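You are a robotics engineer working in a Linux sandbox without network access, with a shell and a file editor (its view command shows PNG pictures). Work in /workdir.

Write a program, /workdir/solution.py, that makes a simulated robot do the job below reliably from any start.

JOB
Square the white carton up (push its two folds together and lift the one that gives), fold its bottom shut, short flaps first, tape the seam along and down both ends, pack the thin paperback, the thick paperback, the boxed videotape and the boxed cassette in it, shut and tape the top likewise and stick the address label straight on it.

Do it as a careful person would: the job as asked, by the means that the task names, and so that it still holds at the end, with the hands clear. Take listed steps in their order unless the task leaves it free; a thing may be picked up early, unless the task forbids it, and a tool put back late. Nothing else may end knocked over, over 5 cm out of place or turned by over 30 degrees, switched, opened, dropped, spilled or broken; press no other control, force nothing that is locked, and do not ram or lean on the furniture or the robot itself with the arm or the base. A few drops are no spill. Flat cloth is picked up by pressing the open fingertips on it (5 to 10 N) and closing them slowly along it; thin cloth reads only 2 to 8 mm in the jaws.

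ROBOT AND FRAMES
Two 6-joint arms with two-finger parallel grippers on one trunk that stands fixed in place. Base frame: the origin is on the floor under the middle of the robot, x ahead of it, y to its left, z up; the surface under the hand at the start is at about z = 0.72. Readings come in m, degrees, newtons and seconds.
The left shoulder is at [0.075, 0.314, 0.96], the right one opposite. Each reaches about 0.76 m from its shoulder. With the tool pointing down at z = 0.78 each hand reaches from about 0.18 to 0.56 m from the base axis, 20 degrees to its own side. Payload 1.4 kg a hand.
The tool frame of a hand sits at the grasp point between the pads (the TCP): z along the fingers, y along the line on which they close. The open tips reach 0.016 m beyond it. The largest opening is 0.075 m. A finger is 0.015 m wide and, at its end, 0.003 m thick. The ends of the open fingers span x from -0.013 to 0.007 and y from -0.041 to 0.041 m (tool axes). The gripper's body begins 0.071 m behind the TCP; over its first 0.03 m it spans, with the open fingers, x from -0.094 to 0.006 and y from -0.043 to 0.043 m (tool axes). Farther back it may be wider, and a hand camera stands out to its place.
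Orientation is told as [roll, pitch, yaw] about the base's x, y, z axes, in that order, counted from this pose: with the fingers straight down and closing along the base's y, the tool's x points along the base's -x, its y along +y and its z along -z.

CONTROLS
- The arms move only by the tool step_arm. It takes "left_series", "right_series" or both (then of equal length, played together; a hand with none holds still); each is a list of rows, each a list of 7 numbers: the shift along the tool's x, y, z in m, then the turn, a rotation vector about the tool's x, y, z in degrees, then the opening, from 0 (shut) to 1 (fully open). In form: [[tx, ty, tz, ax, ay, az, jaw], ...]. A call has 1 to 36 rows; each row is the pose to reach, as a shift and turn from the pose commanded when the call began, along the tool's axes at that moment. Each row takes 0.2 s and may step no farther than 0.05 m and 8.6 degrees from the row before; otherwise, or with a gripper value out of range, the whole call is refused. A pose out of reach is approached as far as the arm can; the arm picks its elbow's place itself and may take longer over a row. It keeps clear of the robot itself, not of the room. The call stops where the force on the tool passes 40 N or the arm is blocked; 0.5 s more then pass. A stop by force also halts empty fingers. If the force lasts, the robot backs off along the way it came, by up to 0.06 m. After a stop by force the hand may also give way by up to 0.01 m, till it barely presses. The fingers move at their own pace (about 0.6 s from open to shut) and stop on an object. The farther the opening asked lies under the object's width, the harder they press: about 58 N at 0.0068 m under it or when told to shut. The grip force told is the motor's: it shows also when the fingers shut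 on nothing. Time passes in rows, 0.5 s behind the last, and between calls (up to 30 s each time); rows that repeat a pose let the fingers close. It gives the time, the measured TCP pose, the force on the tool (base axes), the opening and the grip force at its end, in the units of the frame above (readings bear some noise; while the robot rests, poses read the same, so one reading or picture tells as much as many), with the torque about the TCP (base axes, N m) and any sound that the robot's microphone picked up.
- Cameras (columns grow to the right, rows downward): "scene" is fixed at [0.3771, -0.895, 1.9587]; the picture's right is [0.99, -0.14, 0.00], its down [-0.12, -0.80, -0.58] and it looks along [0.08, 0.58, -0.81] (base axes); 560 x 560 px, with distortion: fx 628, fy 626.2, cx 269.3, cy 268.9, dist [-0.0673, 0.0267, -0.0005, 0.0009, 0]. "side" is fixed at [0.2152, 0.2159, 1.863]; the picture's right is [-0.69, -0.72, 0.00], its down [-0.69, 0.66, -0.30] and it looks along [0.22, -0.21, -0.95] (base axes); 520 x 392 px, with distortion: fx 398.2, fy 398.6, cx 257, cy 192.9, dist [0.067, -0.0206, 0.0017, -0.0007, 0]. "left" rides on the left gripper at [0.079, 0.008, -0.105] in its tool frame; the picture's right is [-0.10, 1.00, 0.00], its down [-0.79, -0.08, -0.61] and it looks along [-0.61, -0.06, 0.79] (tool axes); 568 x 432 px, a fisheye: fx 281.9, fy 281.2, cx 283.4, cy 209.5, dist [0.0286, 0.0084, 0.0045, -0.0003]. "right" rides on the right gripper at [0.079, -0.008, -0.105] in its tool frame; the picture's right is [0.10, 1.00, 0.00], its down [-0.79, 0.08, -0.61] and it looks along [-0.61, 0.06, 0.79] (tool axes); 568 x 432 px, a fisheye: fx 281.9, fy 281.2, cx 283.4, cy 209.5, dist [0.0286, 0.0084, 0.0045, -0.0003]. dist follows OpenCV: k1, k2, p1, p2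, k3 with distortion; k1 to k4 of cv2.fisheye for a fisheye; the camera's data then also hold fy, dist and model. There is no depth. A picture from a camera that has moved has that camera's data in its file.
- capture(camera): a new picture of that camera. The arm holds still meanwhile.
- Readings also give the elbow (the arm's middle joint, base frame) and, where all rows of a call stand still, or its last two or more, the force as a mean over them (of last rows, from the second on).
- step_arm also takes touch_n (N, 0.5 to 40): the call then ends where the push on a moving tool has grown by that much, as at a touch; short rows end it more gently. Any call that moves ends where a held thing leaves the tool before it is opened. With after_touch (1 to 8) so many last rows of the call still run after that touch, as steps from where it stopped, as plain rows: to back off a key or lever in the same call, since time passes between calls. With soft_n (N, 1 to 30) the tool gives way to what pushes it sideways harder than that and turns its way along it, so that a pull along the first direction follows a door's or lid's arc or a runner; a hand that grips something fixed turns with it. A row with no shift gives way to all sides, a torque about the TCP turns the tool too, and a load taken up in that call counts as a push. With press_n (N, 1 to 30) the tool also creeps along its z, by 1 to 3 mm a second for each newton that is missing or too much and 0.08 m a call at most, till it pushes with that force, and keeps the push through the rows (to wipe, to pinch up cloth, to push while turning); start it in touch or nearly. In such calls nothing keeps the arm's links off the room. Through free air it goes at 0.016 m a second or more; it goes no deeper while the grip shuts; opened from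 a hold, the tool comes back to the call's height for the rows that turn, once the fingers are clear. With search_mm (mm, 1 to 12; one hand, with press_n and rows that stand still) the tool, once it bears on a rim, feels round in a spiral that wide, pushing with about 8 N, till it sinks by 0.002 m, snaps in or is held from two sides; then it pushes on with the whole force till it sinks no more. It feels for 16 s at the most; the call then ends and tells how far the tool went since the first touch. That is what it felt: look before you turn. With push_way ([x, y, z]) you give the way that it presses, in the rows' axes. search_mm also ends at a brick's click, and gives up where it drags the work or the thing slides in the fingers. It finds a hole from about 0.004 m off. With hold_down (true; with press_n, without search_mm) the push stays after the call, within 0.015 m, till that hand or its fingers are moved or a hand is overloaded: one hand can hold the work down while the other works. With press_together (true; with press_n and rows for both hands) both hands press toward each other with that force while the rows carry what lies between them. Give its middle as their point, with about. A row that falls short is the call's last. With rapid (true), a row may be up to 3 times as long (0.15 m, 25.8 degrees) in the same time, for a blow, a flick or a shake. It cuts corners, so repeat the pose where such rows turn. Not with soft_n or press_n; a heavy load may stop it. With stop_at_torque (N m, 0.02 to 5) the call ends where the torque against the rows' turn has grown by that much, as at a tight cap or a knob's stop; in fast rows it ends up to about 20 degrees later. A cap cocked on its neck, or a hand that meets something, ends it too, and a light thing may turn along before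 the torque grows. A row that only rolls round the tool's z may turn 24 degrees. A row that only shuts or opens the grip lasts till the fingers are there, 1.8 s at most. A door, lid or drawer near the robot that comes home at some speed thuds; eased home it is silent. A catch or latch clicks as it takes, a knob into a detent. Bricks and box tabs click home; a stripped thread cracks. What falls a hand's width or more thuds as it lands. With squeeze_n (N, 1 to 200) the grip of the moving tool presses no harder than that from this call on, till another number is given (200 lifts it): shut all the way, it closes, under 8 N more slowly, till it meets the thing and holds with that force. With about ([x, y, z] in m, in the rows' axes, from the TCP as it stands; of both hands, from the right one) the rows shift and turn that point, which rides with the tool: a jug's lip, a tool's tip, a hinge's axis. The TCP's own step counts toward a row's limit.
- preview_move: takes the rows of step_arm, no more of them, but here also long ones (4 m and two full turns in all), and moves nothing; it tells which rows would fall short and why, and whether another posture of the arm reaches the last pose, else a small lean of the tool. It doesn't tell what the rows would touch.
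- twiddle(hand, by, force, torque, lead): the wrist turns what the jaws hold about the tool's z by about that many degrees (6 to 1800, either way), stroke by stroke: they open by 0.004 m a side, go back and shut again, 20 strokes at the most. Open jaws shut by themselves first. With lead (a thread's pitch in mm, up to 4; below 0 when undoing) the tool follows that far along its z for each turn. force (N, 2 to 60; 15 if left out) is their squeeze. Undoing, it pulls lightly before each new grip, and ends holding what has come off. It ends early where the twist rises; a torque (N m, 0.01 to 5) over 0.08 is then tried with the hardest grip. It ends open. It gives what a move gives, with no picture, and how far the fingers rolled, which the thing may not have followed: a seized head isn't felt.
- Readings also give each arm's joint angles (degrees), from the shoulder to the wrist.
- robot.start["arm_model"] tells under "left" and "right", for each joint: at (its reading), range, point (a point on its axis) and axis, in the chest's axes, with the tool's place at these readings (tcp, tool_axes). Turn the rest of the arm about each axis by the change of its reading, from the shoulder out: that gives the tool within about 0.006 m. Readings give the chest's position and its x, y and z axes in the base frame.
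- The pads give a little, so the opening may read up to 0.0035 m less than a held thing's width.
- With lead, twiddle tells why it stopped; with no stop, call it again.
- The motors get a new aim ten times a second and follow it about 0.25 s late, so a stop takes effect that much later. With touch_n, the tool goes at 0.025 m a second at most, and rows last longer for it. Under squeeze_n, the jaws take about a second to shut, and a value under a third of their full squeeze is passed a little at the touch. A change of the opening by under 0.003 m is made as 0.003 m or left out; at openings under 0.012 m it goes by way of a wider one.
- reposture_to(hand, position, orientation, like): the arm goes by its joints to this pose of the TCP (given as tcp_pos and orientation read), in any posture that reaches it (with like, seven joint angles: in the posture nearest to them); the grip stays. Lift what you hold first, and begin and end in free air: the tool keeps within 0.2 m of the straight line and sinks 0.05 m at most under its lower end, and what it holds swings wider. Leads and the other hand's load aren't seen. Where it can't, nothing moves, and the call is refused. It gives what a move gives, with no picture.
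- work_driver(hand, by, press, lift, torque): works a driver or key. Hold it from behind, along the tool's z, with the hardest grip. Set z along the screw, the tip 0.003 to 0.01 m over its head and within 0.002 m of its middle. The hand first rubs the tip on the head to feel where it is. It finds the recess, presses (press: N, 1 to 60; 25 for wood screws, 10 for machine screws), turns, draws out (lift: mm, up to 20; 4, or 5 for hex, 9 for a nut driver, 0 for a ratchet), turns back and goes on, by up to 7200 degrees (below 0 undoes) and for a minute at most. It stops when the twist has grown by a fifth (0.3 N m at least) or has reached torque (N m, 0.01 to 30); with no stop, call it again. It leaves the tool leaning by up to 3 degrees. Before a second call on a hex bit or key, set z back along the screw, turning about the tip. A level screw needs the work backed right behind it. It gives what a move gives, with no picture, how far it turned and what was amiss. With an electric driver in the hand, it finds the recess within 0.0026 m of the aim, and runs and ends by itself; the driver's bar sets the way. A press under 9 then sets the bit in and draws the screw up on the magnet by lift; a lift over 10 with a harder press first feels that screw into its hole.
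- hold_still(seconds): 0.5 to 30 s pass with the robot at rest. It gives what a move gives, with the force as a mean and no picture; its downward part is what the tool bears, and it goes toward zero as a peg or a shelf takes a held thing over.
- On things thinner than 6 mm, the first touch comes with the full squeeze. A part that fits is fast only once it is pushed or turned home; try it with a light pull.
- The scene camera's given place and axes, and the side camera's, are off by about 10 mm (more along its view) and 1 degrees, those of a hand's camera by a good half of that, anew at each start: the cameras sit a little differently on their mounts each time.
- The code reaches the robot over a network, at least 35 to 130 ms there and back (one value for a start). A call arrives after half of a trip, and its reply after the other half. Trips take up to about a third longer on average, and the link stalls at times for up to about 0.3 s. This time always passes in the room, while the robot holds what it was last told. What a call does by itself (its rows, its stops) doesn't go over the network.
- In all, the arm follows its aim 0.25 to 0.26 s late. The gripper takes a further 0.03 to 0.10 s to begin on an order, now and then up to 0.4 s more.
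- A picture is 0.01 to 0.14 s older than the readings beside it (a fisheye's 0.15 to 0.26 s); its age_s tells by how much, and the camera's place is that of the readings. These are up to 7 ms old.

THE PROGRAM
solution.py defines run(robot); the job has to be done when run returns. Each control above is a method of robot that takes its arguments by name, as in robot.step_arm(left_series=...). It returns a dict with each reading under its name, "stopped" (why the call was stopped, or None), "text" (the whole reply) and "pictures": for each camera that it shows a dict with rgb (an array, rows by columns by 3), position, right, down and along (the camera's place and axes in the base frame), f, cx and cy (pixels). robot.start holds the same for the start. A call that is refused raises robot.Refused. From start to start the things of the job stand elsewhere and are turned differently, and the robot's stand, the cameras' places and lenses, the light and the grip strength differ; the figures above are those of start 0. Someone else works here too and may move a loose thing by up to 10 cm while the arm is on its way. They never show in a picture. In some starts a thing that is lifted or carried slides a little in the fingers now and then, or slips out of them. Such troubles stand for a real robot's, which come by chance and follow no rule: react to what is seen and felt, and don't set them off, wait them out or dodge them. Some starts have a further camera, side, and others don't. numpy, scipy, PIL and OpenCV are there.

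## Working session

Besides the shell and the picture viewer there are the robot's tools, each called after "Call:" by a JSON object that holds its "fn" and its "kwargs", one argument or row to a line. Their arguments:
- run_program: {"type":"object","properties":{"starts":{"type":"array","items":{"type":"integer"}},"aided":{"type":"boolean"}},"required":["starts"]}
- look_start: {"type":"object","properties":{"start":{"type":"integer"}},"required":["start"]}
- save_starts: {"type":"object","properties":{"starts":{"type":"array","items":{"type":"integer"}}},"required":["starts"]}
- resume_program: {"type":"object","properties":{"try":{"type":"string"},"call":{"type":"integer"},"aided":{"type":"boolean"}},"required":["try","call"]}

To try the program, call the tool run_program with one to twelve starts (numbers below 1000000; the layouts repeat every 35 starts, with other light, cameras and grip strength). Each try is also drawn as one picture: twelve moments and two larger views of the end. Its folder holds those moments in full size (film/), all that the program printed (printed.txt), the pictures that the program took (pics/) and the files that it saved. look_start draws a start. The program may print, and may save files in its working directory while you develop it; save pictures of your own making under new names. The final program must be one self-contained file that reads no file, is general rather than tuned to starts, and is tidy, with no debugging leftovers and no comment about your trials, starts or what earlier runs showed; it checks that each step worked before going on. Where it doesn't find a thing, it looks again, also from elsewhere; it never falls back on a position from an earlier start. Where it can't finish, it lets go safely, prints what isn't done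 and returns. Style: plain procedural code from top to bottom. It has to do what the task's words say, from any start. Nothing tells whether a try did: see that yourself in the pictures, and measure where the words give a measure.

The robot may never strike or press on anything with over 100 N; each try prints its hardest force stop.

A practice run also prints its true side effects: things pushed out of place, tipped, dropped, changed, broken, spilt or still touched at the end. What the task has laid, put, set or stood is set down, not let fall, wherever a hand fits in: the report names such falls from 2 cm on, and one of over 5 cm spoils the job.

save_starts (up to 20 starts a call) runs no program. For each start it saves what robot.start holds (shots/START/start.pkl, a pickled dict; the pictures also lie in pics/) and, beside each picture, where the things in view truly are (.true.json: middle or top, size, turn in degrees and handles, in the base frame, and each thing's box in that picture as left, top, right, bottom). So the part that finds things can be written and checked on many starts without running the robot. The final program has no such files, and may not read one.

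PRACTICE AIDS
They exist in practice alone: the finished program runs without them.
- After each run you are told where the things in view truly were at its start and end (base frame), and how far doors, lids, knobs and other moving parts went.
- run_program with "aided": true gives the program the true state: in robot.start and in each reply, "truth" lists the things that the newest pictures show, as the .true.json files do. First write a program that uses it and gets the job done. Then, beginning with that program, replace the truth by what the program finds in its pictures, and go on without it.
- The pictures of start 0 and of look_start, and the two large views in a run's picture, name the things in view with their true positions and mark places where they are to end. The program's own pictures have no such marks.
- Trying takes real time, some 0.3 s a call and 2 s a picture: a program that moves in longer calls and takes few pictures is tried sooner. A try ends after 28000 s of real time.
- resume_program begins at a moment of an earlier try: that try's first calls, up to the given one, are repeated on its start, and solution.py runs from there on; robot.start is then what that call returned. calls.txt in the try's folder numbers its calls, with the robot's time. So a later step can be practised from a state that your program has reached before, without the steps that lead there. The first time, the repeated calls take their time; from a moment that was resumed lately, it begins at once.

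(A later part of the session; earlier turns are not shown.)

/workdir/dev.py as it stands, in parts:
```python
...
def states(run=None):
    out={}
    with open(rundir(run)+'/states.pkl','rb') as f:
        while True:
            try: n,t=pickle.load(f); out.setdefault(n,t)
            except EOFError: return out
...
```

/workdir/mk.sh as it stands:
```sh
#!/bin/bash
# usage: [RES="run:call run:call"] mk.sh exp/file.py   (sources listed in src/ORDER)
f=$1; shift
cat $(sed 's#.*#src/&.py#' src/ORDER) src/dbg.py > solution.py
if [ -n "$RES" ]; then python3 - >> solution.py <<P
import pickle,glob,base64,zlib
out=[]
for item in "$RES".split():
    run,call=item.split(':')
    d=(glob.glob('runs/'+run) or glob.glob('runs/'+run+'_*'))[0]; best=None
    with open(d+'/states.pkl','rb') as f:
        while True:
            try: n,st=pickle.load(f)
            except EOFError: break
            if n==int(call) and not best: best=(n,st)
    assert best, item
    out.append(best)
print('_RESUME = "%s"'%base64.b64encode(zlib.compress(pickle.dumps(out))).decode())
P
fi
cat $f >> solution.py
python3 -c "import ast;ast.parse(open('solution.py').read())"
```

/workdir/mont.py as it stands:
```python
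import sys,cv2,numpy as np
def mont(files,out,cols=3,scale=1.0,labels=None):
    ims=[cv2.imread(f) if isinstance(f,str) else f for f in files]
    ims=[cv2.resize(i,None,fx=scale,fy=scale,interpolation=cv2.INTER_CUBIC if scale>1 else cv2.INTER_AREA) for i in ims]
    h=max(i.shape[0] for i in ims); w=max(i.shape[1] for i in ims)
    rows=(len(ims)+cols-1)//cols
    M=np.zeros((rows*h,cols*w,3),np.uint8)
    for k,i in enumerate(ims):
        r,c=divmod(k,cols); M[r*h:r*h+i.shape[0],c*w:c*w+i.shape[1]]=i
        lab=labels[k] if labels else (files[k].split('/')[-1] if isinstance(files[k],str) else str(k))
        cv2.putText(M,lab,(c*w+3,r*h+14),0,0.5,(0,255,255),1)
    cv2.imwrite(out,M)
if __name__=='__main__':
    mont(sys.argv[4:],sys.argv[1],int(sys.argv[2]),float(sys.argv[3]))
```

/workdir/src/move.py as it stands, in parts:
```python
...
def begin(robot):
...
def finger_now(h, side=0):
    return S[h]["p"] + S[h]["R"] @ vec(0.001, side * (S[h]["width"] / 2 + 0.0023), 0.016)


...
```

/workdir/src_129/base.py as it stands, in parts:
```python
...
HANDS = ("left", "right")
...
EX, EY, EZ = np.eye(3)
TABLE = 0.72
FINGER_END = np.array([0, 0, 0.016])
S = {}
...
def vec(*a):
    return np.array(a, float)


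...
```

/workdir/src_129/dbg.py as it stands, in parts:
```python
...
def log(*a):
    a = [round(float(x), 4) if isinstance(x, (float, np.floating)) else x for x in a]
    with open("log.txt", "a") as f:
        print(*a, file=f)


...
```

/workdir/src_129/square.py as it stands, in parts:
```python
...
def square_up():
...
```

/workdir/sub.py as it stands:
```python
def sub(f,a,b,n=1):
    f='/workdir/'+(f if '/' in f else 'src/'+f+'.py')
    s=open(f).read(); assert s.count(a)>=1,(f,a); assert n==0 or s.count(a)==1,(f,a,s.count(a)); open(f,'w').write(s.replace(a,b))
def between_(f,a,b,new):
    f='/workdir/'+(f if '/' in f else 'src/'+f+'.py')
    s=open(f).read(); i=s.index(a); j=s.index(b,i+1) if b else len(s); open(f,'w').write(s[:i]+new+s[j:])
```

```bash
cd /workdir; cut -c1-200 runs/133_start177/log.txt | head -70; cat src/square.py
```

```text
   find flat carton [0.39  0.024] -89.5 0.27
   find board [ 0.407 -0.326] 0.0 0.14
   find gun [ 0.312 -0.275] 3.2 0.25
   find label [ 0.344 -0.394] 0.2 0.66
   find rack [0.353 0.392] -177.8 0.66
#### mark find the things call 29 t 38.6
   room -0.0177 [0.39  0.024 0.72 ] -89.5 [-0.03   -0.0003  0.    ] (0, 16)
   slid to [  0.4848   0.0529 -80.2445]
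   find flat carton [0.396 0.027] -90.0 0.23
   room -0.0165 [0.3958 0.0269 0.72  ] -89.9945 [-0.03 -0.    0.  ] (0, 8)
   slid to [  0.4848   0.0529 -80.2445]
   find flat carton [0.424 0.037] -87.5 0.18
   room -0.0171 [0.4238 0.0369 0.72  ] -87.4945 [0. 0. 0.] (0, 8)
   slid to [  0.4848   0.0529 -80.2445]
   find flat carton [0.423 0.039] -86.7 0.18
   room -0.0183 [0.4228 0.0389 0.72  ] -86.7445 [0. 0. 0.] (0, 8)
   slid to [  0.4848   0.0529 -80.2445]
   find flat carton [0.425 0.038] -87.5 0.2
   room -0.017 [0.4248 0.0379 0.72  ] -87.4945 [0. 0. 0.] (0, 8)
   slid to [  0.4848   0.0529 -80.2445]
   find flat carton [0.429 0.036] -87.5 0.21
   room -0.0208 [0.4288 0.0359 0.72  ] -87.4945 [0. 0. 0.] (0, 8)
   slid to [  0.4848   0.0529 -80.2445]
   find flat carton [0.452 0.042] -89.5 0.24
   room -0.0184 [0.4518 0.0419 0.72  ] -89.4945 [0. 0. 0.] (0, 0)
   slid to [  0.4848   0.0529 -80.2445]
   find flat carton [0.46  0.049] -91.7 0.24
   room -0.0163 [0.4598 0.0489 0.72  ] -91.7445 [0. 0. 0.] (0, 0)
   slid to [  0.4848   0.0529 -80.2445]
   find flat carton [0.464 0.05 ] -94.5 0.22
   room -0.0163 [0.4638 0.0499 0.72  ] -94.4945 [0. 0. 0.] (0, 0)
   slid to [  0.4848   0.0529 -80.2445]
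   find flat carton [0.461 0.049] -94.2 0.26
   room -0.0163 [0.4608 0.0489 0.72  ] -94.2445 [0. 0. 0.] (0, 0)
   slid to [  0.4848   0.0529 -80.2445]
   find flat carton [0.464 0.05 ] -94.5 0.21
   room -0.0163 [0.4638 0.0499 0.72  ] -94.4945 [0. 0. 0.] (0, 0)
   slid to [  0.4848   0.0529 -80.2445]
   find flat carton [0.461 0.05 ] -95.0 0.23
   room -0.0162 [0.4608 0.0499 0.72  ] -94.9945 [0. 0. 0.] (0, 16)
   slid to [  0.4848   0.0529 -80.2445]
   find flat carton [0.462 0.054] -94.5 0.23
   room -0.0138 [0.4618 0.0539 0.72  ] -94.4945 [0. 0. 0.] (0, 16)
   slid to [  0.484    0.0526 -80.1465]
   find flat carton [0.465 0.053] -93.6 0.2
   room -0.0158 [0.465  0.0526 0.72  ] -93.6465 [-0.0299  0.0019  0.    ] (0, 16)
   slid to [  0.4848   0.0529 -80.2445]
   find flat carton [0.464 0.054] -93.7 0.19
   room -0.0146 [0.4638 0.0539 0.72  ] -93.7445 [0. 0. 0.] (0, 16)
#### mark placed call 267 t 495.5
   landed -2.3 11.8 6.9 6.8 (0, 16)
      in [  0.2   0.   -3.  382.2] [-0. -1.]
      in [  0.2   2.1  -2.6 382.1] [-1. -2.]
      in [  1.1   3.9  -1.5 382.9] [-2. -3.]
      in [  0.1   5.   -0.6 381.8] [-0. -3.]
      in [  2.1   5.4   0.7 380.8] [-0. -3.]
      in [  1.7   4.9   0.1 377.5] [-1. -3.]
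      in [  2.6   4.8   1.1 375.3] [-1. -3.]
      in [  2.4   4.1   1.4 372. ] [ 0. -1.]
      in [  2.3   3.1   1.6 372. ] [-1.  0.]
      in [  2.3   2.    0.9 371.9] [-0. -1.]
      in [  2.1   1.3   0.3 368.7] [-1. -1.]
      in [  3.7   1.1  -1.3 367.4] [-2. -1.]
      in [  3.7   2.   -1.6 367.4] [-1. -2.]
      in [  3.7   3.1  -0.6 367.4] [-0. -2.]
      in [  3.5   3.5  -0.1 364.2] [-2. -4.]
      in [  3.2   3.6  -0.  360.9] [-1. -2.]
   fit [0.4606 0.047  0.7277] -93.8027 1.1638 0.8322
   T after t=532.0: C[0.469, 0.116, 0.722] yaw -94.0 tilt 0; bb=0 bf=0.2 bl=0 br=-0 wl=2
   find flat carton [0.458 0.046] -93.2 0.25


# ---------------------------------------------------------------- squaring the carton up

FOLD = 0.187
LEANS = (20, 25)
BITES = [(0.0034, 0.0084), (0.0034, 0.0084), (0.0028, 0.0076), (0.004, 0.0092), (0.0034, 0.0084), (0.0034, 0.0084)]
STRADDLE = (0.0, 0.0146)


def fold_axes(yaw, lean, pitch):
    return rot(EZ, yaw + 90) @ rot(EX, lean) @ rot(EY, -pitch) @ DOWN


def bite_jaw(k, height):
    """The opening at which a leaning hand with one fingertip on the table has the other at the height of the crease."""
    return max(0.0, height / sind(LEANS[k]) - 0.0046) / 0.075


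def fold_way(k, middle, yaw, pitch, height):
    """The way point that stands the left (0) or right (1) hand on the table beside its fold."""
    side, jaw = 2 * k - 1, k * bite_jaw(k, height)
    out = FOLD + 0.007 + (jaw * 0.075 + 0.0046) * cosd(LEANS[k])
    return finger(middle + rot(EZ, yaw) @ vec(side * out, 0, 0), fold_axes(yaw, side * LEANS[k], pitch), jaw, -side)


def flat_gap(at, yaw):
    """The least distance, seen from above, from the flat carton's rim to other things."""
    corners = np.c_[oblong(0, 0, 0.374, 0.276), np.full(4, TABLE)] @ rot(EZ, yaw).T + vec(at[0], at[1], 0)
    rim = np.vstack([line(a, b, 13, 0)[1:] for a, b in zip(corners, np.roll(corners, 1, 0))])
    return gap(rim, [(centre, half + EZ, R) for centre, half, R in obstacles("table", "carton")])


def room_to_square(at, yaw):
    """How much room there is to square the carton up at a place, the point between the hands, and the best pitch for each."""
    d, along = rot(EZ, yaw).T[:2]
    rim = min(flat_gap(at, yaw) + 0.008, at[0] - FOLD * abs(d[0]) - 0.07 * abs(d[1]) - S["edge"])
    stances = []
    for offset in (0, -0.03):
        middle, hands = vec(at[0], at[1], TABLE) + offset * along, []
        for k, h in enumerate(HANDS):
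            options = []
            for pitch in (0, 8, 16):
                later = (finger(middle - 0.045 * d, fold_axes(yaw, -34, pitch), 0, -1),
                         finger(middle + 0.17 * d + 0.15 * EZ, fold_axes(yaw, LEANS[1], pitch), 0.2, 1))[k]
                room = ease(h, [fold_way(k, middle, yaw, pitch, BITES[0][k]), later], "table", "carton")
                options.append((min(room, 0.024) - 1.5e-4 * pitch + 0.08 * offset, pitch))
            hands.append(max(options))
        stances.append((min(rim, hands[0][0], hands[1][0]), middle, (hands[0][1], hands[1][1])))
    return max(stances, key=lambda stance: stance[0])


def flat_spot():
    """The middle and the turn of the carton, as if it lay flat from its left fold on."""
    c = S["carton"]
    return (c["at"] + WIDE / 2 * (1 - cosd(c["shear"])) * c["R"][:, 0]) * vec(1, 1, 0) + TABLE * EZ, heading(c["R"][:, 0])


def slide_path(to):
    """Places (x, y, turn) by which the flat carton can slide to another, and the least gap that it keeps on the way."""
    at, yaw = flat_spot()
    path = np.linspace((at[0], at[1], yaw), to, 3 + int(max(abs(to[2] - yaw) / 10, np.linalg.norm(to[:2] - at[:2]) / 0.03)))
    least = 0.012
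    for x in path[1:-1]:
        room, y = max((min(flat_gap(x[:2] + (0, y), x[2]), 0.012) - 0.05 * abs(y), y) for y in (0, -0.01, 0.01, -0.02, 0.02, -0.03, 0.03))
        least, x[1] = min(least, room), x[1] + y
    return path, least


def place_to_square():
    """The roomiest place (x, y, turn) near by to which the flat carton can slide."""
    at, yaw = flat_spot()

    def merit(x):
        room = min(room_to_square(x[:2], x[2])[0], 0.02) - 0.02 * np.linalg.norm(x[:2] - at[:2]) - 4e-5 * abs(x[2] - yaw)
        return room + (1.5 * min(slide_path(x)[1] - 0.004, 0) if room > -0.01 else -0.1)
    lane = (S["rack"][0][1] + S["board"][0][1]) / 2
    starts = [(x, lane + y, w) for x in np.arange(0.36, 0.55, 0.02) for y in np.arange(-0.03, 0.05, 0.013) for w in range(-120, -59, 10)]
    return search(merit, [(at[0], at[1], yaw)] + [x for x in starts if flat_gap(x[:2], x[2]) > -0.008], (0.012, 0.008, 4), 250)[0]


def flat_has_moved():
    if S["carton"]["shear"] > 10:
        return not watch()
    if not has_moved("flat carton", flat_spot(), pictures(*HANDS)):
        return False
    find_flat(*flat_spot())
    return True


def find_flat(at, yaw):
    aside(*HANDS)
    put_carton(lying(*spot_of("flat carton", pictures(*HANDS), at, 0.15, yaw, 60), 2))


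def slide_flat(to):
    """Drags the flat carton toward a place with a fingertip of each hand pressed on it."""
    path = slide_path(to)[0]
    path = path[np.abs(path[:, 2] - path[0, 2]) < 56]
    paths = {}
    for h, side in zip(HANDS, (1, -1)):
        def ways(out, tilt):
            R = rot(EZ, heading(vec(*path[0, :2], 0) + side * 0.1 * EY - S[h]["shoulder"])) @ rot(EY, -tilt) @ DOWN
            return [finger(vec(x, y, TABLE) + rot(EZ, turn - path[:, 2].mean()) @ vec(0, side * out, 0.01), R, 0.0) for x, y, turn in path]
        paths[h] = max((ways(out, tilt) for tilt in (15, 25, 35) for out in (0.1, 0.085)), key=lambda w: min(ease(h, w, "table", "carton"), 0.02))
        travel(h, moved(paths[h][0], 0.05 * EZ))
    if flat_has_moved():
        return
    drag = {h: 3 * (ways[-1][0] - ways[0][0]) / (np.linalg.norm(ways[-1][0] - ways[0][0]) + 0.003) - 4 * EZ for h, ways in paths.items()}
    go(**{h: [moved(ways[0], 0.01 * EZ), leaning(h, ways[0], -4 * EZ)] for h, ways in paths.items()}, step=0.015, rest=1)
    goals = {h: finger_now(h) + ways[-1][0] - ways[0][0] for h, ways in paths.items()}
    go(**{h: [leaning(h, way, drag[h]) for way in ways[1:]] for h, ways in paths.items()}, step=0.012, rest=1)
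    for _ in range(2):
        lack = {h: (goals[h] - finger_now(h)) * vec(1, 1, 0) for h in HANDS}
        go(**{h: (S[h]["aim"][0] + np.clip(lack[h], -0.015, 0.015),) for h in HANDS}, step=0.008, rest=1)
    go(**{h: [(S[h]["p"], S[h]["R"]), (S[h]["p"] + 0.05 * EZ,)] for h in HANDS}, step=0.02)
    log("   slid to", path[-1])
    find_flat(vec(*path[-1, :2], TABLE), path[-1, 2])


def feel_table(**ways):
    """Lowers the hands to way points in short steps, each till it bears on the table."""
    go(**{h: [moved(way, 0.015 * EZ), moved(way, 0.007 * EZ)] for h, way in ways.items()}, step=0.012, rest=1)
    for z in np.arange(5, -9, -1.5) / 1000:
        go(**{h: moved(way, z * EZ) for h, way in ways.items()})
        ways = {h: way for h, way in ways.items() if z > 0.004 or S[h]["force"][2] < 6.5}
        if not ways:
            return


def span():
    return np.linalg.norm(finger_now("left", -1) - finger_now("right", 1))


def close_in(R, d, width):
    """Steers the left fingertips along just over the table till the carton is between both hands, and tells whether it is."""
    aim = finger_now("left", -1) + 0.0026 * EZ
    level = aim[2]
    for _ in range(24):
        go(left=finger(aim, R, 0.0, -1))
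        tip = finger_now("left", -1)
        log("      in", np.round(1000 * vec((aim - tip) @ d, aim[2] - level, tip[2] - level, span()), 1), np.round([S["left"]["force"] @ d, S["left"]["force"][2]]))
        if S["last"]["stopped"] or span() < width - 0.012 or aim[2] < level - 0.012:
            return False
        if (aim - tip) @ d > 0.008 and span() < width + 0.008 and tip[2] > level - 0.002:
            return True
        aim = aim + 0.7 * (level - tip[2]) * EZ + 0.003 * (abs(level - tip[2]) < 0.0012) * d
    return False


def swung(shear, d):
    """How far the fold that gives has risen from where it lay."""
    return WIDE * ((cosd(shear) - 1) * d + (sind(shear) - sind(2)) * EZ)


def push_folds(middle, yaw, pitches, heights):
    """Pushes the folds together and lifts the one that gives till the carton is past square; gives where its left fold ends.
    A flat carton is taken by both creases and slides toward the right hand; a half open one is pushed against the left."""
    d, first, flat = rot(EZ, yaw) @ EX, S["carton"]["shear"], heights != STRADDLE
    left, right = (fold_way(k, middle, yaw, pitches[k], heights[k]) for k in (0, 1))

    def width(shear):
        return np.linalg.norm((LONG + WIDE + 0.004) * d + swung(shear, d))

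    def folds(shear, lift=0.002):
        shift = flat * np.interp(shear, (45, 90), (0, 0.14)) * d
        return staying + shift + flat * np.interp(shear, (40, 45, 85, 92), (0, 0.01, 0.01, 0.005)) * EZ, rising + shift + swung(shear, d) + lift * EZ

    def left_at(p, force, lean=LEANS[0]):
        return leaning("left", finger(p, fold_axes(yaw, -lean, pitches[0]), bite_jaw(0, heights[0]), -1), force)

    def right_at(p, force, lean=LEANS[1]):
        return leaning("right", finger(p, fold_axes(yaw, lean, pitches[1]), right[2], 1), force, p)

    def squeeze(*steps):
        pairs = [(folds(shear, lift), push, np.interp(shear, (45, 92), (20, 34))) for shear, push, lift in steps]
        return not go(left=[left_at(a, push * (unit(c - a) if flat else d - 0.5 * EZ), lean) for (a, c), push, lean in pairs],
                      right=[right_at(c, push * unit(a - c)) for (a, c), push, _ in pairs], step=0.02, turn=5)["stopped"]

    def leave():
        fold = finger_now("left", -1)
        go(**{h: [(S[h]["p"] + 0.003 * EZ, S[h]["R"]), (S[h]["p"] - 0.06 * S[h]["R"][:, 2],)] for h in HANDS}, step=0.02)
        return fold
    if flat:
        feel_table(left=left, right=right)
        rising = finger_now("right", 1)
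    else:
        for back in (0.025, 0.0):
            reach_to("right", moved(right, swung(first, d) - 0.031 * d + back * (EZ + 0.4 * d)))
        feel_table(left=left)
        rising = middle + (FOLD - 0.034) * d + 0.012 * EZ
    level = finger_now("left", -1)[2] + heights[0] - 0.0046 * sind(LEANS[0])
    log("   landed", np.round(1000 * (finger_now("left", 1)[2] - TABLE), 1), np.round(1000 * (finger_now("right", -1)[2] - TABLE), 1), S["left"]["force"][2], S["right"]["force"][2], pitches)
    if flat and not close_in(left[1], d, width(2)):
        return leave()
    staying = vec(*finger_now("left", -1)[:2], level)
    if flat:
        go(left=left_at(staying, 3 * d - 6 * EZ), rest=2)
        log("   planted", np.round(1000 * (finger_now("left", -1) - staying), 1), S["left"]["force"], span())
        go(left=left_at(staying, 11 * d - 4 * EZ), right=right_at(rising, -8 * d - 3 * EZ), step=0.02, turn=5)
        log("   bitten", np.round(1000 * (finger_now("left", -1) - staying), 1), S["left"]["force"], span())
        if not squeeze(*[(2, push, 0.02) for push in (12, 14, 17, 20, 23)], (8, 25, 0.012), (15, 21, 0.005), (25, 14, 0.002), (40, 10, 0.002)):
            return leave()
        tt("40"); log("   span", span(), np.round(1000 * (finger_now("left", -1) - staying), 1))
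        if not -0.027 < span() - width(40) < 0.011:
            squeeze((20, 10, 0), (2, 8, 0), (2, 0, 0))
            return leave()
    if not squeeze(*[(shear, 8, 0.002) for shear in ((45, 55, 65, 75, 85, 92) if flat else np.linspace(first, 92, 7))]):
        return leave()
    a, c = folds(92)
    log("   square", np.round(1000 * (finger_now("left", -1) - a), 1), S["left"]["force"], span()); tt("92")
    for sunk in np.arange(0, 0.011, 0.002):
        go(left=left_at(a, 0 * d, 34), right=right_at(c - sunk * EZ, -4 * d - 10 * EZ), step=0.01)
        log("   pressed", sunk, S["right"]["force"])
        if S["right"]["force"][2] > 2.5:
            break
    else:
        go(right=[right_at(c + swung(shear, d) - swung(92, d), -3 * d) for shear in (80, 65, 50, 35)], step=0.02)
        return leave()
    go(left=[left_at(a - 0.03 * d + 0.02 * EZ, 0 * d, 30), left_at(a - 0.06 * d + 0.21 * EZ, 0 * d)])
    for shears in ((100, 110, 120, 130, 138), (141,), (144,)):
        go(right=[right_at(folds(shear)[1] - sunk * EZ, -4 * sind(shear) * d - 10 * EZ, 22 - (shear - 90) * 0.2) for shear in shears], step=0.02)
        log("   over", shears[-1], S["right"]["force"]); tt("over")
        if S["right"]["force"][2] > 14 or S["last"]["stopped"]:
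            break
    note(S["robot"].hold_still(seconds=10))
    go(right=[right_at(folds(shear)[1], 0 * d, 12) for shear in range(135, 89, -9)], step=0.02)
    go(right=moved(S["right"]["aim"] + (None,), 0.02 * d + 0.06 * EZ))
    return a


def find_lying(fold, yaw):
    """Finds the carton near where its left fold was, however far it has opened."""
    aside(*HANDS)
    cams, d = pictures(*HANDS), rot(EZ, yaw) @ EX
    guesses = [lying(fold + (LONG + WIDE * cosd(shear)) / 2 * d, yaw, shear) for shear in (88, 65, 45, 25)]
    c = fit_carton(cams, guesses[0], shear=15)
    if c["seen"] < 0.65:
        fits = [fit_carton(cams, guess, 0.04, 10, 15, rise=0.01) for guess in guesses + [search_carton(cams, guess) for guess in guesses]]
        c = max(fits, key=lambda fit: fit["seen"])
    log("   fit", c["at"], heading(c["R"][:, 0]), c["shear"], c["seen"]); tt("after")
    if c["seen"] > 0.6 and c["shear"] > 10:
        put_carton(c)
    else:
        find_flat(fold + FOLD * d, yaw)


def square_up():
    slides = 0
    for bite in BITES:
        for _ in range(7):
            at, yaw = flat_spot()
            room, middle, pitches = room_to_square(at, yaw)
            log("   room", room, at, yaw, middle - at, pitches)
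            if room < 0.012 - 0.002 * slides and S["carton"]["shear"] < 10:
                to = place_to_square()
                if room_to_square(to[:2], to[2])[0] > room + 0.003:
                    slide_flat(to)
                    slides += 1
                    continue
            mark("placed")
            heights = bite if S["carton"]["shear"] < 10 else STRADDLE
            for k, h in enumerate(HANDS):
                rise = 0.05 * EZ + k * swung(S["carton"]["shear"], rot(EZ, yaw) @ EX)
                travel(h, moved(fold_way(k, middle, yaw, pitches[k], heights[k]), rise))
            if not flat_has_moved():
                find_lying(push_folds(middle, yaw, pitches, heights) + at - middle, yaw)
                break
        if abs(S["carton"]["shear"] - 90) < 20:
            return
    raise Trouble("the carton is not squared up")
```

```bash
cd /workdir; grep -B8 -A6 "call 330" runs/133_start179/log.txt | cut -c1-220; grep -B3 -A6 -- "-5. -6. 69" runs/133_*/log.txt | cut -c1-220
```

```text
   R 304 [-40.  80.   0.   0.   0.] is [-40.   3.  75.] [-36.   7.  81.] beta 0 trim [ 1. -1.  0.] carton [-1.  5.  5.] -45.0
   see gun [-0.2  1.5  0.3] 0.6154 0.0217
   see gun [0.  0.7 0.2] 0.5984 0.0217
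   [off] t=485.5 n=317 at [428. -50. 855.] az 134.8 sh 88 fl [90. 92. 90. 93.] seen 0.80 | err [-0. -3. -4.] -0.5 tilt 90 | b90 f90 l90 l88 r90
   brown [np.float64(1.0), np.float64(1.0), np.float64(1.0)]
#### mark tape the bottom call 323 t 497.3
   bring 0 1.0
   carry [ 0.451  0.    83.738 27.923 83.099 -8.597 36.484 59.018  0.37 ] 0.0029 1.0
   !! call 330 step_arm stopped in row 33 (left hand): the force on the tool passed its limit at 47 N (the readings are from after the stop); the commanded pose is now the me
   AGAIN the left arm met something on its way
   bring 0 1.0
   carry [  0.455  -0.029 131.059  34.582  26.081  -2.216  33.251  39.656   0.039] 0.017 1.0
   [squeezed] t=538.4 n=345 at [422. -77. 854.] az 137.9 sh 87 fl [90. 89. 90. 92.] seen 0.70 | err [-4. -2. -5.] -1.4 tilt 90 | b90 f90 l90 l88 r90
        l tip [114.  -7. -62.] err [ 21. -10. -10.] rerr [ -4. -12.  -1.] F [ 9. -1. -1.] w 0.0
        r tip [-109.   -0.  -71.] err [-17.  -3.  -8.] rerr [-1.  6.  1.] F [-8. -3. -0.] w 0.0
runs/133_start179/log.txt-   bring 0 1.0
runs/133_start179/log.txt-   find rack [0.589 0.407] -117.2 0.24
runs/133_start179/log.txt-   above [-16.  -2. 112.]
runs/133_start179/log.txt:   down [-5. -6. 69.] [ 1.5 -0.4  1.5]
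runs/133_start179/log.txt-   find rack [0.59  0.407] -117.2 0.23
runs/133_start179/log.txt-   find rack [0.589 0.407] -116.8 0.21
runs/133_start179/log.txt-   find rack [0.585 0.404] -113.2 0.17
runs/133_start179/log.txt-   find rack [0.545 0.396] -113.5 0.69
runs/133_start179/log.txt-   find rack [0.547 0.402] -112.8 0.65
runs/133_start179/log.txt-   along thin paperback [-16. -25.   0.] 0.3444
```

```bash
cd /workdir; for s in 2 37 72 107; do for d in runs/*_start$s; do [ -f $d/log.txt ] && grep -q "find the things" $d/log.txt && { echo $d; grep -E "^   (room|slid|landed)|mark square" $d/log.txt | head -8 | cut -c1-140; }; done; done 2>/dev/null | tail -40; cat > /tmp/a.py <<'E'
exec(open('dev.py').read())
r='133_start177'
st=states(r)
for n in range(30,80):
    if n not in st: continue
    S.clear(); S.update(st[n])
    if S['left']['p'][2]>0.77: continue
    print(n,*[f"| {h[0]} tip {np.round(1000*(finger_now(h)-TABLE*EZ))} aim {np.round(1000*(S[h]['aim'][0]+S[h]['aim'][1]@FINGER_END-TABLE*EZ))} F {S[h]['force']}" for h in HANDS], (S['last']['stopped'] or '')[:30])
S.clear(); S.update(st[30]); print(S['edge'],[ (b[0]-b[1]*EX)[:2].round(3) for b in S['room']['far']])
for h in HANDS: print(S[h]['offset'],S[h]['base'])
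E
python3 /tmp/a.py
```

```text
runs/106_start72
   room -0.0066 [0.39  0.024 0.72 ] -89.5 [-0.04   -0.0003  0.    ] (0, 16)
   slid to [  0.4895   0.0535 -80.6688]
   room -0.0172 [0.4095 0.0355 0.72  ] -84.6688 [0. 0. 0.] (0, 0)
   slid to [  0.4895   0.0535 -80.6688]
   room -0.019 [0.4185 0.0415 0.72  ] -81.9188 [0. 0. 0.] (16, 0)
   slid to [  0.4895   0.0535 -80.6688]
   room -0.0099 [0.4395 0.0525 0.72  ] -73.6688 [-0.0384 -0.0112  0.    ] (16, 0)
   slid to [  0.4864   0.0529 -79.2884]
runs/119_start107
   room -0.0136 [0.391 0.023 0.72 ] -90.0 [-0.03 -0.    0.  ] (0, 16)
   slid to [  0.4878   0.0527 -79.8666]
   room -0.02 [0.4218 0.0346 0.72  ] -88.6166 [0. 0. 0.] (0, 0)
   slid to [  0.4878   0.0527 -79.8666]
   room -0.0205 [0.4258 0.0396 0.72  ] -83.1166 [0. 0. 0.] (0, 0)
   slid to [  0.4878   0.0527 -79.8666]
   room -0.0113 [0.4368 0.0466 0.72  ] -77.6166 [0. 0. 0.] (16, 0)
   slid to [  0.4884   0.0518 -78.7584]
runs/120_start107
   room -0.0153 [0.39  0.023 0.72 ] -89.5 [0. 0. 0.] (0, 16)
   slid to [  0.4892   0.0523 -80.4279]
   room -0.0177 [0.4262 0.0413 0.72  ] -82.6779 [0. 0. 0.] (0, 0)
   slid to [  0.4892   0.0523 -80.4279]
   room -0.0114 [0.4312 0.0443 0.72  ] -79.1779 [0. 0. 0.] (16, 0)
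   slid to [  0.4865   0.0518 -79.2884]
   room -0.0121 [0.4495 0.0507 0.72  ] -75.5384 [-0.029  -0.0075  0.    ] (16, 0)
   slid to [  0.4864   0.0519 -79.2884]
36 | l tip [388. 127.  10.] aim [395. 125.   7.] F [-5.5  1.1  8.7] | r tip [377. -82.  10.] aim [379. -78.   7.] F [-0.3  0.4  8.3] 
37 | l tip [486. 159.   9.] aim [487. 157.   9.] F [-4.5  2.4  1.1] | r tip [506. -44.  10.] aim [503. -45.   9.] F [-6.  -3.6  1.9] 
38 | l tip [475. 155.   9.] aim [472. 155.   9.] F [ 6.9 -2.6  0.1] | r tip [494. -49.   9.] aim [488. -53.   9.] F [6.2 5.  0.8] 
39 | l tip [468. 156.   9.] aim [464. 156.   9.] F [ 4.4 -1.5 -1.2] | r tip [489. -52.   9.] aim [482. -57.   9.] F [6.2 4.8 0.7] 
53 | l tip [396. 129.  11.] aim [401. 128.   7.] F [-0.5 -0.1  7.1] | r tip [379. -77.   9.] aim [384. -75.   7.] F [1.4 0.7 8.2] 
54 | l tip [484. 158.   9.] aim [486. 157.   9.] F [-6.   1.7  1.6] | r tip [507. -44.  13.] aim [504. -45.   9.] F [-8.  -4.5  1.4] 
55 | l tip [475. 153.   9.] aim [471. 154.   9.] F [ 5.7 -2.1  1.3] | r tip [494. -48.   9.] aim [489. -51.   9.] F [6.1 3.9 0.4] 
56 | l tip [469. 154.   9.] aim [464. 156.   9.] F [ 5.9 -1.8 -0.5] | r tip [488. -50.  10.] aim [480. -54.   9.] F [7.7 3.8 0.7] 
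70 | l tip [425. 137.  10.] aim [427. 138.   7.] F [ 2.2 -0.5  7.5] | r tip [415. -66.  10.] aim [414. -65.   7.] F [1.2 0.5 7.1] 
71 | l tip [489. 157.   9.] aim [488. 157.   9.] F [-6.1  1.8  1.1] | r tip [505. -47.  12.] aim [502. -45.   9.] F [-7.5 -3.7  1.1] 
72 | l tip [481. 152.   9.] aim [473. 153.   9.] F [ 5.9 -0.7  1.2] | r tip [495. -48.  10.] aim [487. -48.   9.] F [6.7 2.6 0.3] 
73 | l tip [475. 152.   9.] aim [465. 154.   9.] F [ 5.6 -0.4  1.3] | r tip [486. -49.  10.] aim [480. -51.   9.] F [ 6.8  4.5 -0.8] 
0.21000000000000005 [array([ 0.725, -0.15 ]), array([ 0.725, -0.1  ]), array([ 0.725, -0.05 ]), array([ 0.725, -0.   ]), array([0.725, 0.05 ]), array([0.725, 0.1  ]), array([0.725, 0.15 ]), array([0.725, 0.2  ])]
[ 0.2686 -0.1853 -0.2098 -1.0339  1.5279  3.4044] (array([-0.0027,  0.0039,  0.0009]), array([[ 1.    , -0.    , -0.0008],
       [-0.    ,  1.    , -0.0008],
       [ 0.0008,  0.0008,  1.    ]]))
[-0.6659  0.8653  0.0473 -0.2606 -2.6589  5.0499] (array([ 0.0218, -0.0074, -0.0038]), array([[ 0.9998,  0.    , -0.0208],
       [ 0.    ,  1.    ,  0.0044],
       [ 0.0208, -0.0044,  0.9998]]))
```

View /workdir/runs/133_start177/film.png

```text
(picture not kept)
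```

```bash
cd /workdir; cat > exp/slides.py <<'E'
import re,glob,sys
import numpy as np
for pre in sys.argv[1:]:
  for f in sorted(glob.glob(f'runs/{pre}_*/log.txt')):
    L=open(f).read().split('\n'); out=[]
    for i,l in enumerate(L):
        if l.startswith('   slid to'):
            num=lambda s:[float(x) for x in re.findall(r'-?\d+\.?\d*(?:e-?\d+)?',s)]
            a=num([x for x in L[:i] if x.startswith('   room')][-1]); a=np.array([a[1],a[2],a[4]]); to=np.array(num(l))
            b=[x for x in L[i:] if x.startswith('   find flat')]
            if not b: continue
            b=np.array(num(b[0])[:3]); k=(1000,1000,1)
            out.append(f"{np.round((to-a)*k).astype(int)}>{np.round((b-a)*k).astype(int)}")
    if out: print(f.split('/')[1],*out[:6])
E
python3 exp/slides.py 129 133
```

```text
129_start134 [-44 -51 -45]>[-38 -60 -45] [-6  9  0]>[-1 13  0] [-10  -4  -1]>[-10  -2  -1]
129_start136 [-152   -7  -24]>[-153   -8  -22] [-6 -2 -3]>[ 0 -6 -5] [1 7 3]>[2 5 3]
129_start145 [-10  36 -11]>[ -9  40 -10] [-1 -4 -1]>[ 6 -3 -1] [-8 -2  0]>[-4 -1  2]
129_start148 [155  -2  12]>[42  0 25] [113  -3 -13]>[37 -8 15] [ 76   5 -28]>[10 14  0] [ 66  -9 -28]>[29 -2 -9] [ 37  -7 -19]>[ 24  -3 -11] [13 -4 -8]>[11 -1 -4]
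129_start150 [109  13  -8]>[105  13  -7]
129_start154 [-92  21  -8]>[-87  20  -7] [-6  0 -1]>[-12   2   0] [ 6 -1 -1]>[ 8 -1  0]
129_start155 [ 31 -13 -16]>[ 27 -14 -12] [ 4  1 -3]>[ 3  2 -4] [ 1 -1  1]>[ 2 -3  0]
129_start165 [47 20 29]>[44 28 27] [ 2 -7  3]>[ 3 -5  3]
129_start166 [ 61 -12  -5]>[61 -9 -4] [ 0 -3 -1]>[ 2 -5 -2]
129_start167 [-57  -9  -7]>[-53 -13  -6] [ 9  2 -5]>[ 9  7 -7] [ 9  1 -1]>[10  5 -1] [-2 -4  0]>[-1 -1  0]
133_start170 [ -3   5 -10]>[  3   1 -13]
133_start171 [-151   -3  -24]>[-147   -4  -22] [-5 -1 -2]>[ 5 -3 -1]
133_start172 [-20  24 -19]>[-17  25 -19]
133_start173 [-77  32   3]>[-75  34   3]
133_start174 [-58 -60 -54]>[-58 -69 -53] [-48 -21 -47]>[-48 -25 -46]
133_start175 [-53  -5 -46]>[-55 -10 -42]
133_start176 [-27  18 -21]>[-26  18 -19]
133_start177 [95 29  9]>[6 3 0] [89 26 10]>[28 10  2] [61 16  7]>[-1  2  1] [62 14  6]>[ 2 -1 -1] [60 15  7]>[ 4 -2  0] [56 17  7]>[23  6 -2]
133_start178 [-22  50 -24]>[-21  45 -24]
133_start179 [ 0 -8  0]>[ 7 -3 -1]
133_start200 [45 21 29]>[43 29 28] [ -6 -15  -2]>[ 4 -8 -3] [-2  0  4]>[-6  0  4]
133_start204 [-46 -50 -46]>[-32 -54 -44] [-15   4  -2]>[-18   4  -3]
```

```bash
cd /workdir; cat > /tmp/e.py <<'E'
exec(open('sub.py').read())
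sub('square','''+ 0.003) - 4 * EZ for h, ways''','''+ 0.003) - 8 * EZ for h, ways''')
sub('square','''    for _ in range(2):
        lack = {h: (goals[h] - finger_now(h)) * vec(1, 1, 0) for h in HANDS}
''','''    for _ in range(2):
        lack = {h: (goals[h] - finger_now(h)) * vec(1, 1, 0) for h in HANDS}
        log("      drag", *[(np.round(1000 * lack[h][:2]), S[h]["force"]) for h in HANDS])
''')
E
python3 /tmp/e.py; cat > exp/sq.py <<'E'


def run(robot):
    begin(robot)
    try:
        square_up()
        log("SQUARED")
    except Trouble as why:
        log("TROUBLE", why)
E
grep "mark find" runs/129_start148/log.txt; RES="133_start177:29 129_start148:29 133_start171:29" ./mk.sh exp/sq.py
```

```text
#### mark find the things call 29 t 39.2
```

Call:
{"fn": "resume_program", "kwargs": {
  "try": "133_start177",
  "call": 29,
  "aided": true
}}

```text
start 177: the program ran to its end; ended at 135 s after 66 calls; force stops 0; side effects: none; picture: runs/134_start177/film.png
truly, at the start (base frame, m): white carton middle [0.395, 0.095, 0.722], turned -90.0 degrees; thin paperback middle [0.354, 0.474, 0.782], turned -88.0 degrees; white carton inside top [0.337, 0.095, 0.798], turned -90.0 degrees; thick paperback middle [0.356, 0.418, 0.783], turned -88.0 degrees; boxed videotape middle [0.358, 0.358, 0.78], turned -88.0 degrees; boxed cassette middle [0.361, 0.305, 0.763], turned -88.0 degrees; address label middle [0.345, -0.398, 0.803], turned -90.0 degrees; white carton back bottom flap middle [0.293, -0.055, 0.731], turned to 0.0 degrees (shut 90.0, open 0.0); white carton front bottom flap middle [0.293, 0.095, 0.722], turned to 0.0 degrees (shut 90.0, open 0.0); white carton back wall middle [0.394, -0.055, 0.731], turned to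 178.0 degrees (shut 90.0, open 0.0); white carton left bottom flap middle [0.297, 0.13, 0.728], turned to 0.0 degrees (shut 90.0, open 0.0); order rack middle [0.357, 0.39, 0.735], turned -88.0 degrees; white carton left wall middle [0.395, 0.13, 0.728], turned to 2.0 degrees (shut 90.0, open 0.0); white carton back top flap middle [0.496, -0.055, 0.731], turned to 0.0 degrees (shut 90.0, open 0.0); white carton left top flap middle [0.492, 0.13, 0.728], turned to 0.0 degrees (shut 90.0, open 0.0); white carton front top flap middle [0.496, 0.095, 0.722], turned to 0.0 degrees (shut 90.0, open 0.0)
truly, at the end (base frame, m): white carton middle [0.499, -0.022, 0.722], turned -84.0 degrees; thin paperback middle [0.354, 0.474, 0.782], turned -88.0 degrees; thick paperback middle [0.356, 0.418, 0.783], turned -88.0 degrees; boxed videotape middle [0.358, 0.358, 0.78], turned -88.0 degrees; boxed cassette middle [0.361, 0.305, 0.763], turned -88.0 degrees; address label middle [0.345, -0.398, 0.803], turned -90.0 degrees; white carton back bottom flap middle [0.397, -0.028, 0.875], turned to 0.0 degrees (shut 90.0, open 0.0); white carton right bottom flap middle [0.413, -0.141, 0.799], turned to -0.0 degrees (shut 90.0, open 0.0); white carton left bottom flap middle [0.39, 0.082, 0.799], turned to 0.0 degrees (shut 90.0, open 0.0); blue tape gun middle [0.408, -0.256, 0.757], turned 2.0 degrees; white carton left wall middle [0.487, 0.091, 0.799], turned to 91.5 degrees (shut 90.0, open 0.0); white carton back wall middle [0.498, -0.018, 0.875], turned to 88.5 degrees (shut 90.0, open 0.0); white carton right wall middle [0.51, -0.131, 0.799], turned to 91.5 degrees (shut 90.0, open 0.0); label feeder middle [0.371, -0.398, 0.765], turned -90.0 degrees; taping board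 middle [0.41, -0.33, 0.724], turned -90.0 degrees; order rack middle [0.357, 0.39, 0.735], turned -88.0 degrees
truly, parts that move: white carton back bottom flap turns from 90 (shut) to 0 (open) degrees: 0 at the start, 0 to 0 on the way, 0 at the end; white carton front bottom flap turns from 90 (shut) to 0 (open) degrees: 0 at the start, 0 to 0.1 on the way, 0.1 at the end; white carton back wall turns from 90 (shut) to 0 (open) degrees: 178 at the start, 45 to 178 on the way, 88.5 at the end; white carton left bottom flap turns from 90 (shut) to 0 (open) degrees: 0 at the start, 0 to 0 on the way, 0 at the end; white carton left wall turns from 90 (shut) to 0 (open) degrees: 2 at the start, 2 to 135 on the way, 91.5 at the end; white carton back top flap turns from 90 (shut) to 0 (open) degrees: 0 at the start, 0 to 0 on the way, 0 at the end; white carton left top flap turns from 90 (shut) to 0 (open) degrees: 0 at the start, 0 to 0 on the way, 0 at the end; white carton front top flap turns from 90 (shut) to 0 (open) degrees: 0 at the start, 0 to 0.1 on the way, 0.1 at the end
```

Call:
{"fn": "resume_program", "kwargs": {
  "try": "129_start148",
  "call": 29,
  "aided": true
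}}

```text
start 148: the program ran to its end; ended at 180 s after 85 calls; force stops 0; side effects: none; picture: runs/135_start148/film.png
truly, at the start (base frame, m): white carton middle [0.406, 0.115, 0.722], turned -94.0 degrees; thin paperback middle [0.517, 0.347, 0.782], turned 143.0 degrees; white carton inside top [0.349, 0.119, 0.798], turned -94.0 degrees; thick paperback middle [0.472, 0.38, 0.783], turned 143.0 degrees; boxed videotape middle [0.424, 0.416, 0.78], turned 143.0 degrees; boxed cassette middle [0.382, 0.448, 0.763], turned 143.0 degrees; address label middle [0.394, -0.394, 0.803], turned -92.0 degrees; white carton back bottom flap middle [0.295, -0.028, 0.731], turned to 0.0 degrees (shut 90.0, open 0.0); white carton back wall middle [0.397, -0.035, 0.731], turned to 178.0 degrees (shut 90.0, open 0.0); white carton front bottom flap middle [0.305, 0.122, 0.722], turned to 0.0 degrees (shut 90.0, open 0.0); white carton left bottom flap middle [0.311, 0.156, 0.728], turned to 0.0 degrees (shut 90.0, open 0.0); white carton left wall middle [0.409, 0.15, 0.728], turned to 2.0 degrees (shut 90.0, open 0.0); white carton back top flap middle [0.498, -0.041, 0.731], turned to 0.0 degrees (shut 90.0, open 0.0); white carton front top flap middle [0.507, 0.108, 0.722], turned to 0.0 degrees (shut 90.0, open 0.0); white carton left top flap middle [0.506, 0.144, 0.728], turned to 0.0 degrees (shut 90.0, open 0.0); order rack middle [0.45, 0.397, 0.735], turned 143.0 degrees
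truly, at the end (base frame, m): white carton middle [0.56, -0.034, 0.722], turned -85.0 degrees; thin paperback middle [0.517, 0.347, 0.782], turned 143.0 degrees; white carton inside top [0.503, -0.038, 0.798], turned -85.0 degrees; thick paperback middle [0.472, 0.38, 0.783], turned 143.0 degrees; boxed videotape middle [0.424, 0.416, 0.78], turned 143.0 degrees; boxed cassette middle [0.382, 0.448, 0.763], turned 143.0 degrees; address label middle [0.394, -0.394, 0.803], turned -92.0 degrees; white carton back bottom flap middle [0.459, -0.037, 0.875], turned to 0.0 degrees (shut 90.0, open 0.0); white carton right bottom flap middle [0.472, -0.151, 0.799], turned to 0.1 degrees (shut 90.0, open 0.0); white carton left bottom flap middle [0.453, 0.072, 0.799], turned to 0.0 degrees (shut 90.0, open 0.0); blue tape gun middle [0.463, -0.255, 0.757], turned 0.0 degrees; label feeder middle [0.42, -0.395, 0.765], turned -92.0 degrees; white carton back wall middle [0.56, -0.029, 0.875], turned to 88.2 degrees (shut 90.0, open 0.0); white carton right wall middle [0.569, -0.143, 0.799], turned to 91.8 degrees (shut 90.0, open 0.0); white carton left wall middle [0.55, 0.08, 0.799], turned to 91.8 degrees (shut 90.0, open 0.0); taping board middle [0.462, -0.329, 0.724], turned -92.0 degrees
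truly, parts that move: white carton back bottom flap turns from 90 (shut) to 0 (open) degrees: 0 at the start, 0 to 0 on the way, 0 at the end; white carton back wall turns from 90 (shut) to 0 (open) degrees: 178 at the start, 45 to 178 on the way, 88.2 at the end; white carton front bottom flap turns from 90 (shut) to 0 (open) degrees: 0 at the start, 0 to 0.3 on the way, 0.3 at the end; white carton left bottom flap turns from 90 (shut) to 0 (open) degrees: 0 at the start, 0 to 0 on the way, 0 at the end; white carton left wall turns from 90 (shut) to 0 (open) degrees: 2 at the start, 2 to 135 on the way, 91.8 at the end; white carton back top flap turns from 90 (shut) to 0 (open) degrees: 0 at the start, 0 to 0 on the way, 0 at the end; white carton front top flap turns from 90 (shut) to 0 (open) degrees: 0 at the start, 0 to 0 on the way, 0 at the end; white carton left top flap turns from 90 (shut) to 0 (open) degrees: 0 at the start, 0 to 0 on the way, 0 at the end
```

```bash
cd /workdir; python3 exp/slides.py 134 135; grep -hE "drag|room|SQU|TROU|!!|fit" runs/134_*/log.txt runs/135_*/log.txt | sed 's/array//g' | cut -c1-170
```

```text
134_start177 [95 29  9]>[100  34   7]
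135_start148 [155  -2  12]>[163   8  12] [-10  -7   0]>[-10  -8   0]
   room -0.0177 [0.39  0.024 0.72 ] -89.5 [-0.03   -0.0003  0.    ] (0, 16)
      drag (([-11.,  -2.]), ([-5.8,  1.1,  6.6])) (([-6., -5.]), ([-8.5, -4.4,  7.7]))
      drag (([-11.,   1.]), ([ 4.5, -1. ,  5.6])) (([-7., -5.]), ([3.3, 3.9, 6.4]))
   room 0.0144 [0.4898 0.0579 0.72  ] -82.7445 [0. 0. 0.] (0, 8)
   fit [ 0.4939 -0.0159  0.7963] -84.2368 91.394 0.7733
SQUARED
   room -0.0122 [0.392 0.041 0.72 ] -93.25 [-0.03    0.0017  0.    ] (8, 16)
      drag (([-10.,  -4.]), ([-8.6,  2.7,  5.6])) (([-6., -3.]), ([-8.4, -1.9,  9.7]))
      drag (([-11.,  -3.]), ([ 6.9, -0.6,  5.4])) (([-8., -4.]), ([3.1, 3.2, 9.3]))
   room -0.0087 [0.5548 0.0486 0.72  ] -81.697 [0. 0. 0.] (8, 16)
      drag (([-11.,  -4.]), ([2.7, 3.6, 9.1])) (([-10.,  -7.]), ([ 3.3,  1.6, 11.9]))
      drag (([-3., -1.]), ([8.4, 0.4, 8.7])) (([-7., -2.]), ([5.1, 2.2, 9.3]))
   room 0.0079 [0.5448 0.0409 0.72  ] -81.6878 [0. 0. 0.] (0, 16)
   fit [ 0.5522 -0.0306  0.796 ] -84.6588 92.2695 0.835
SQUARED
```

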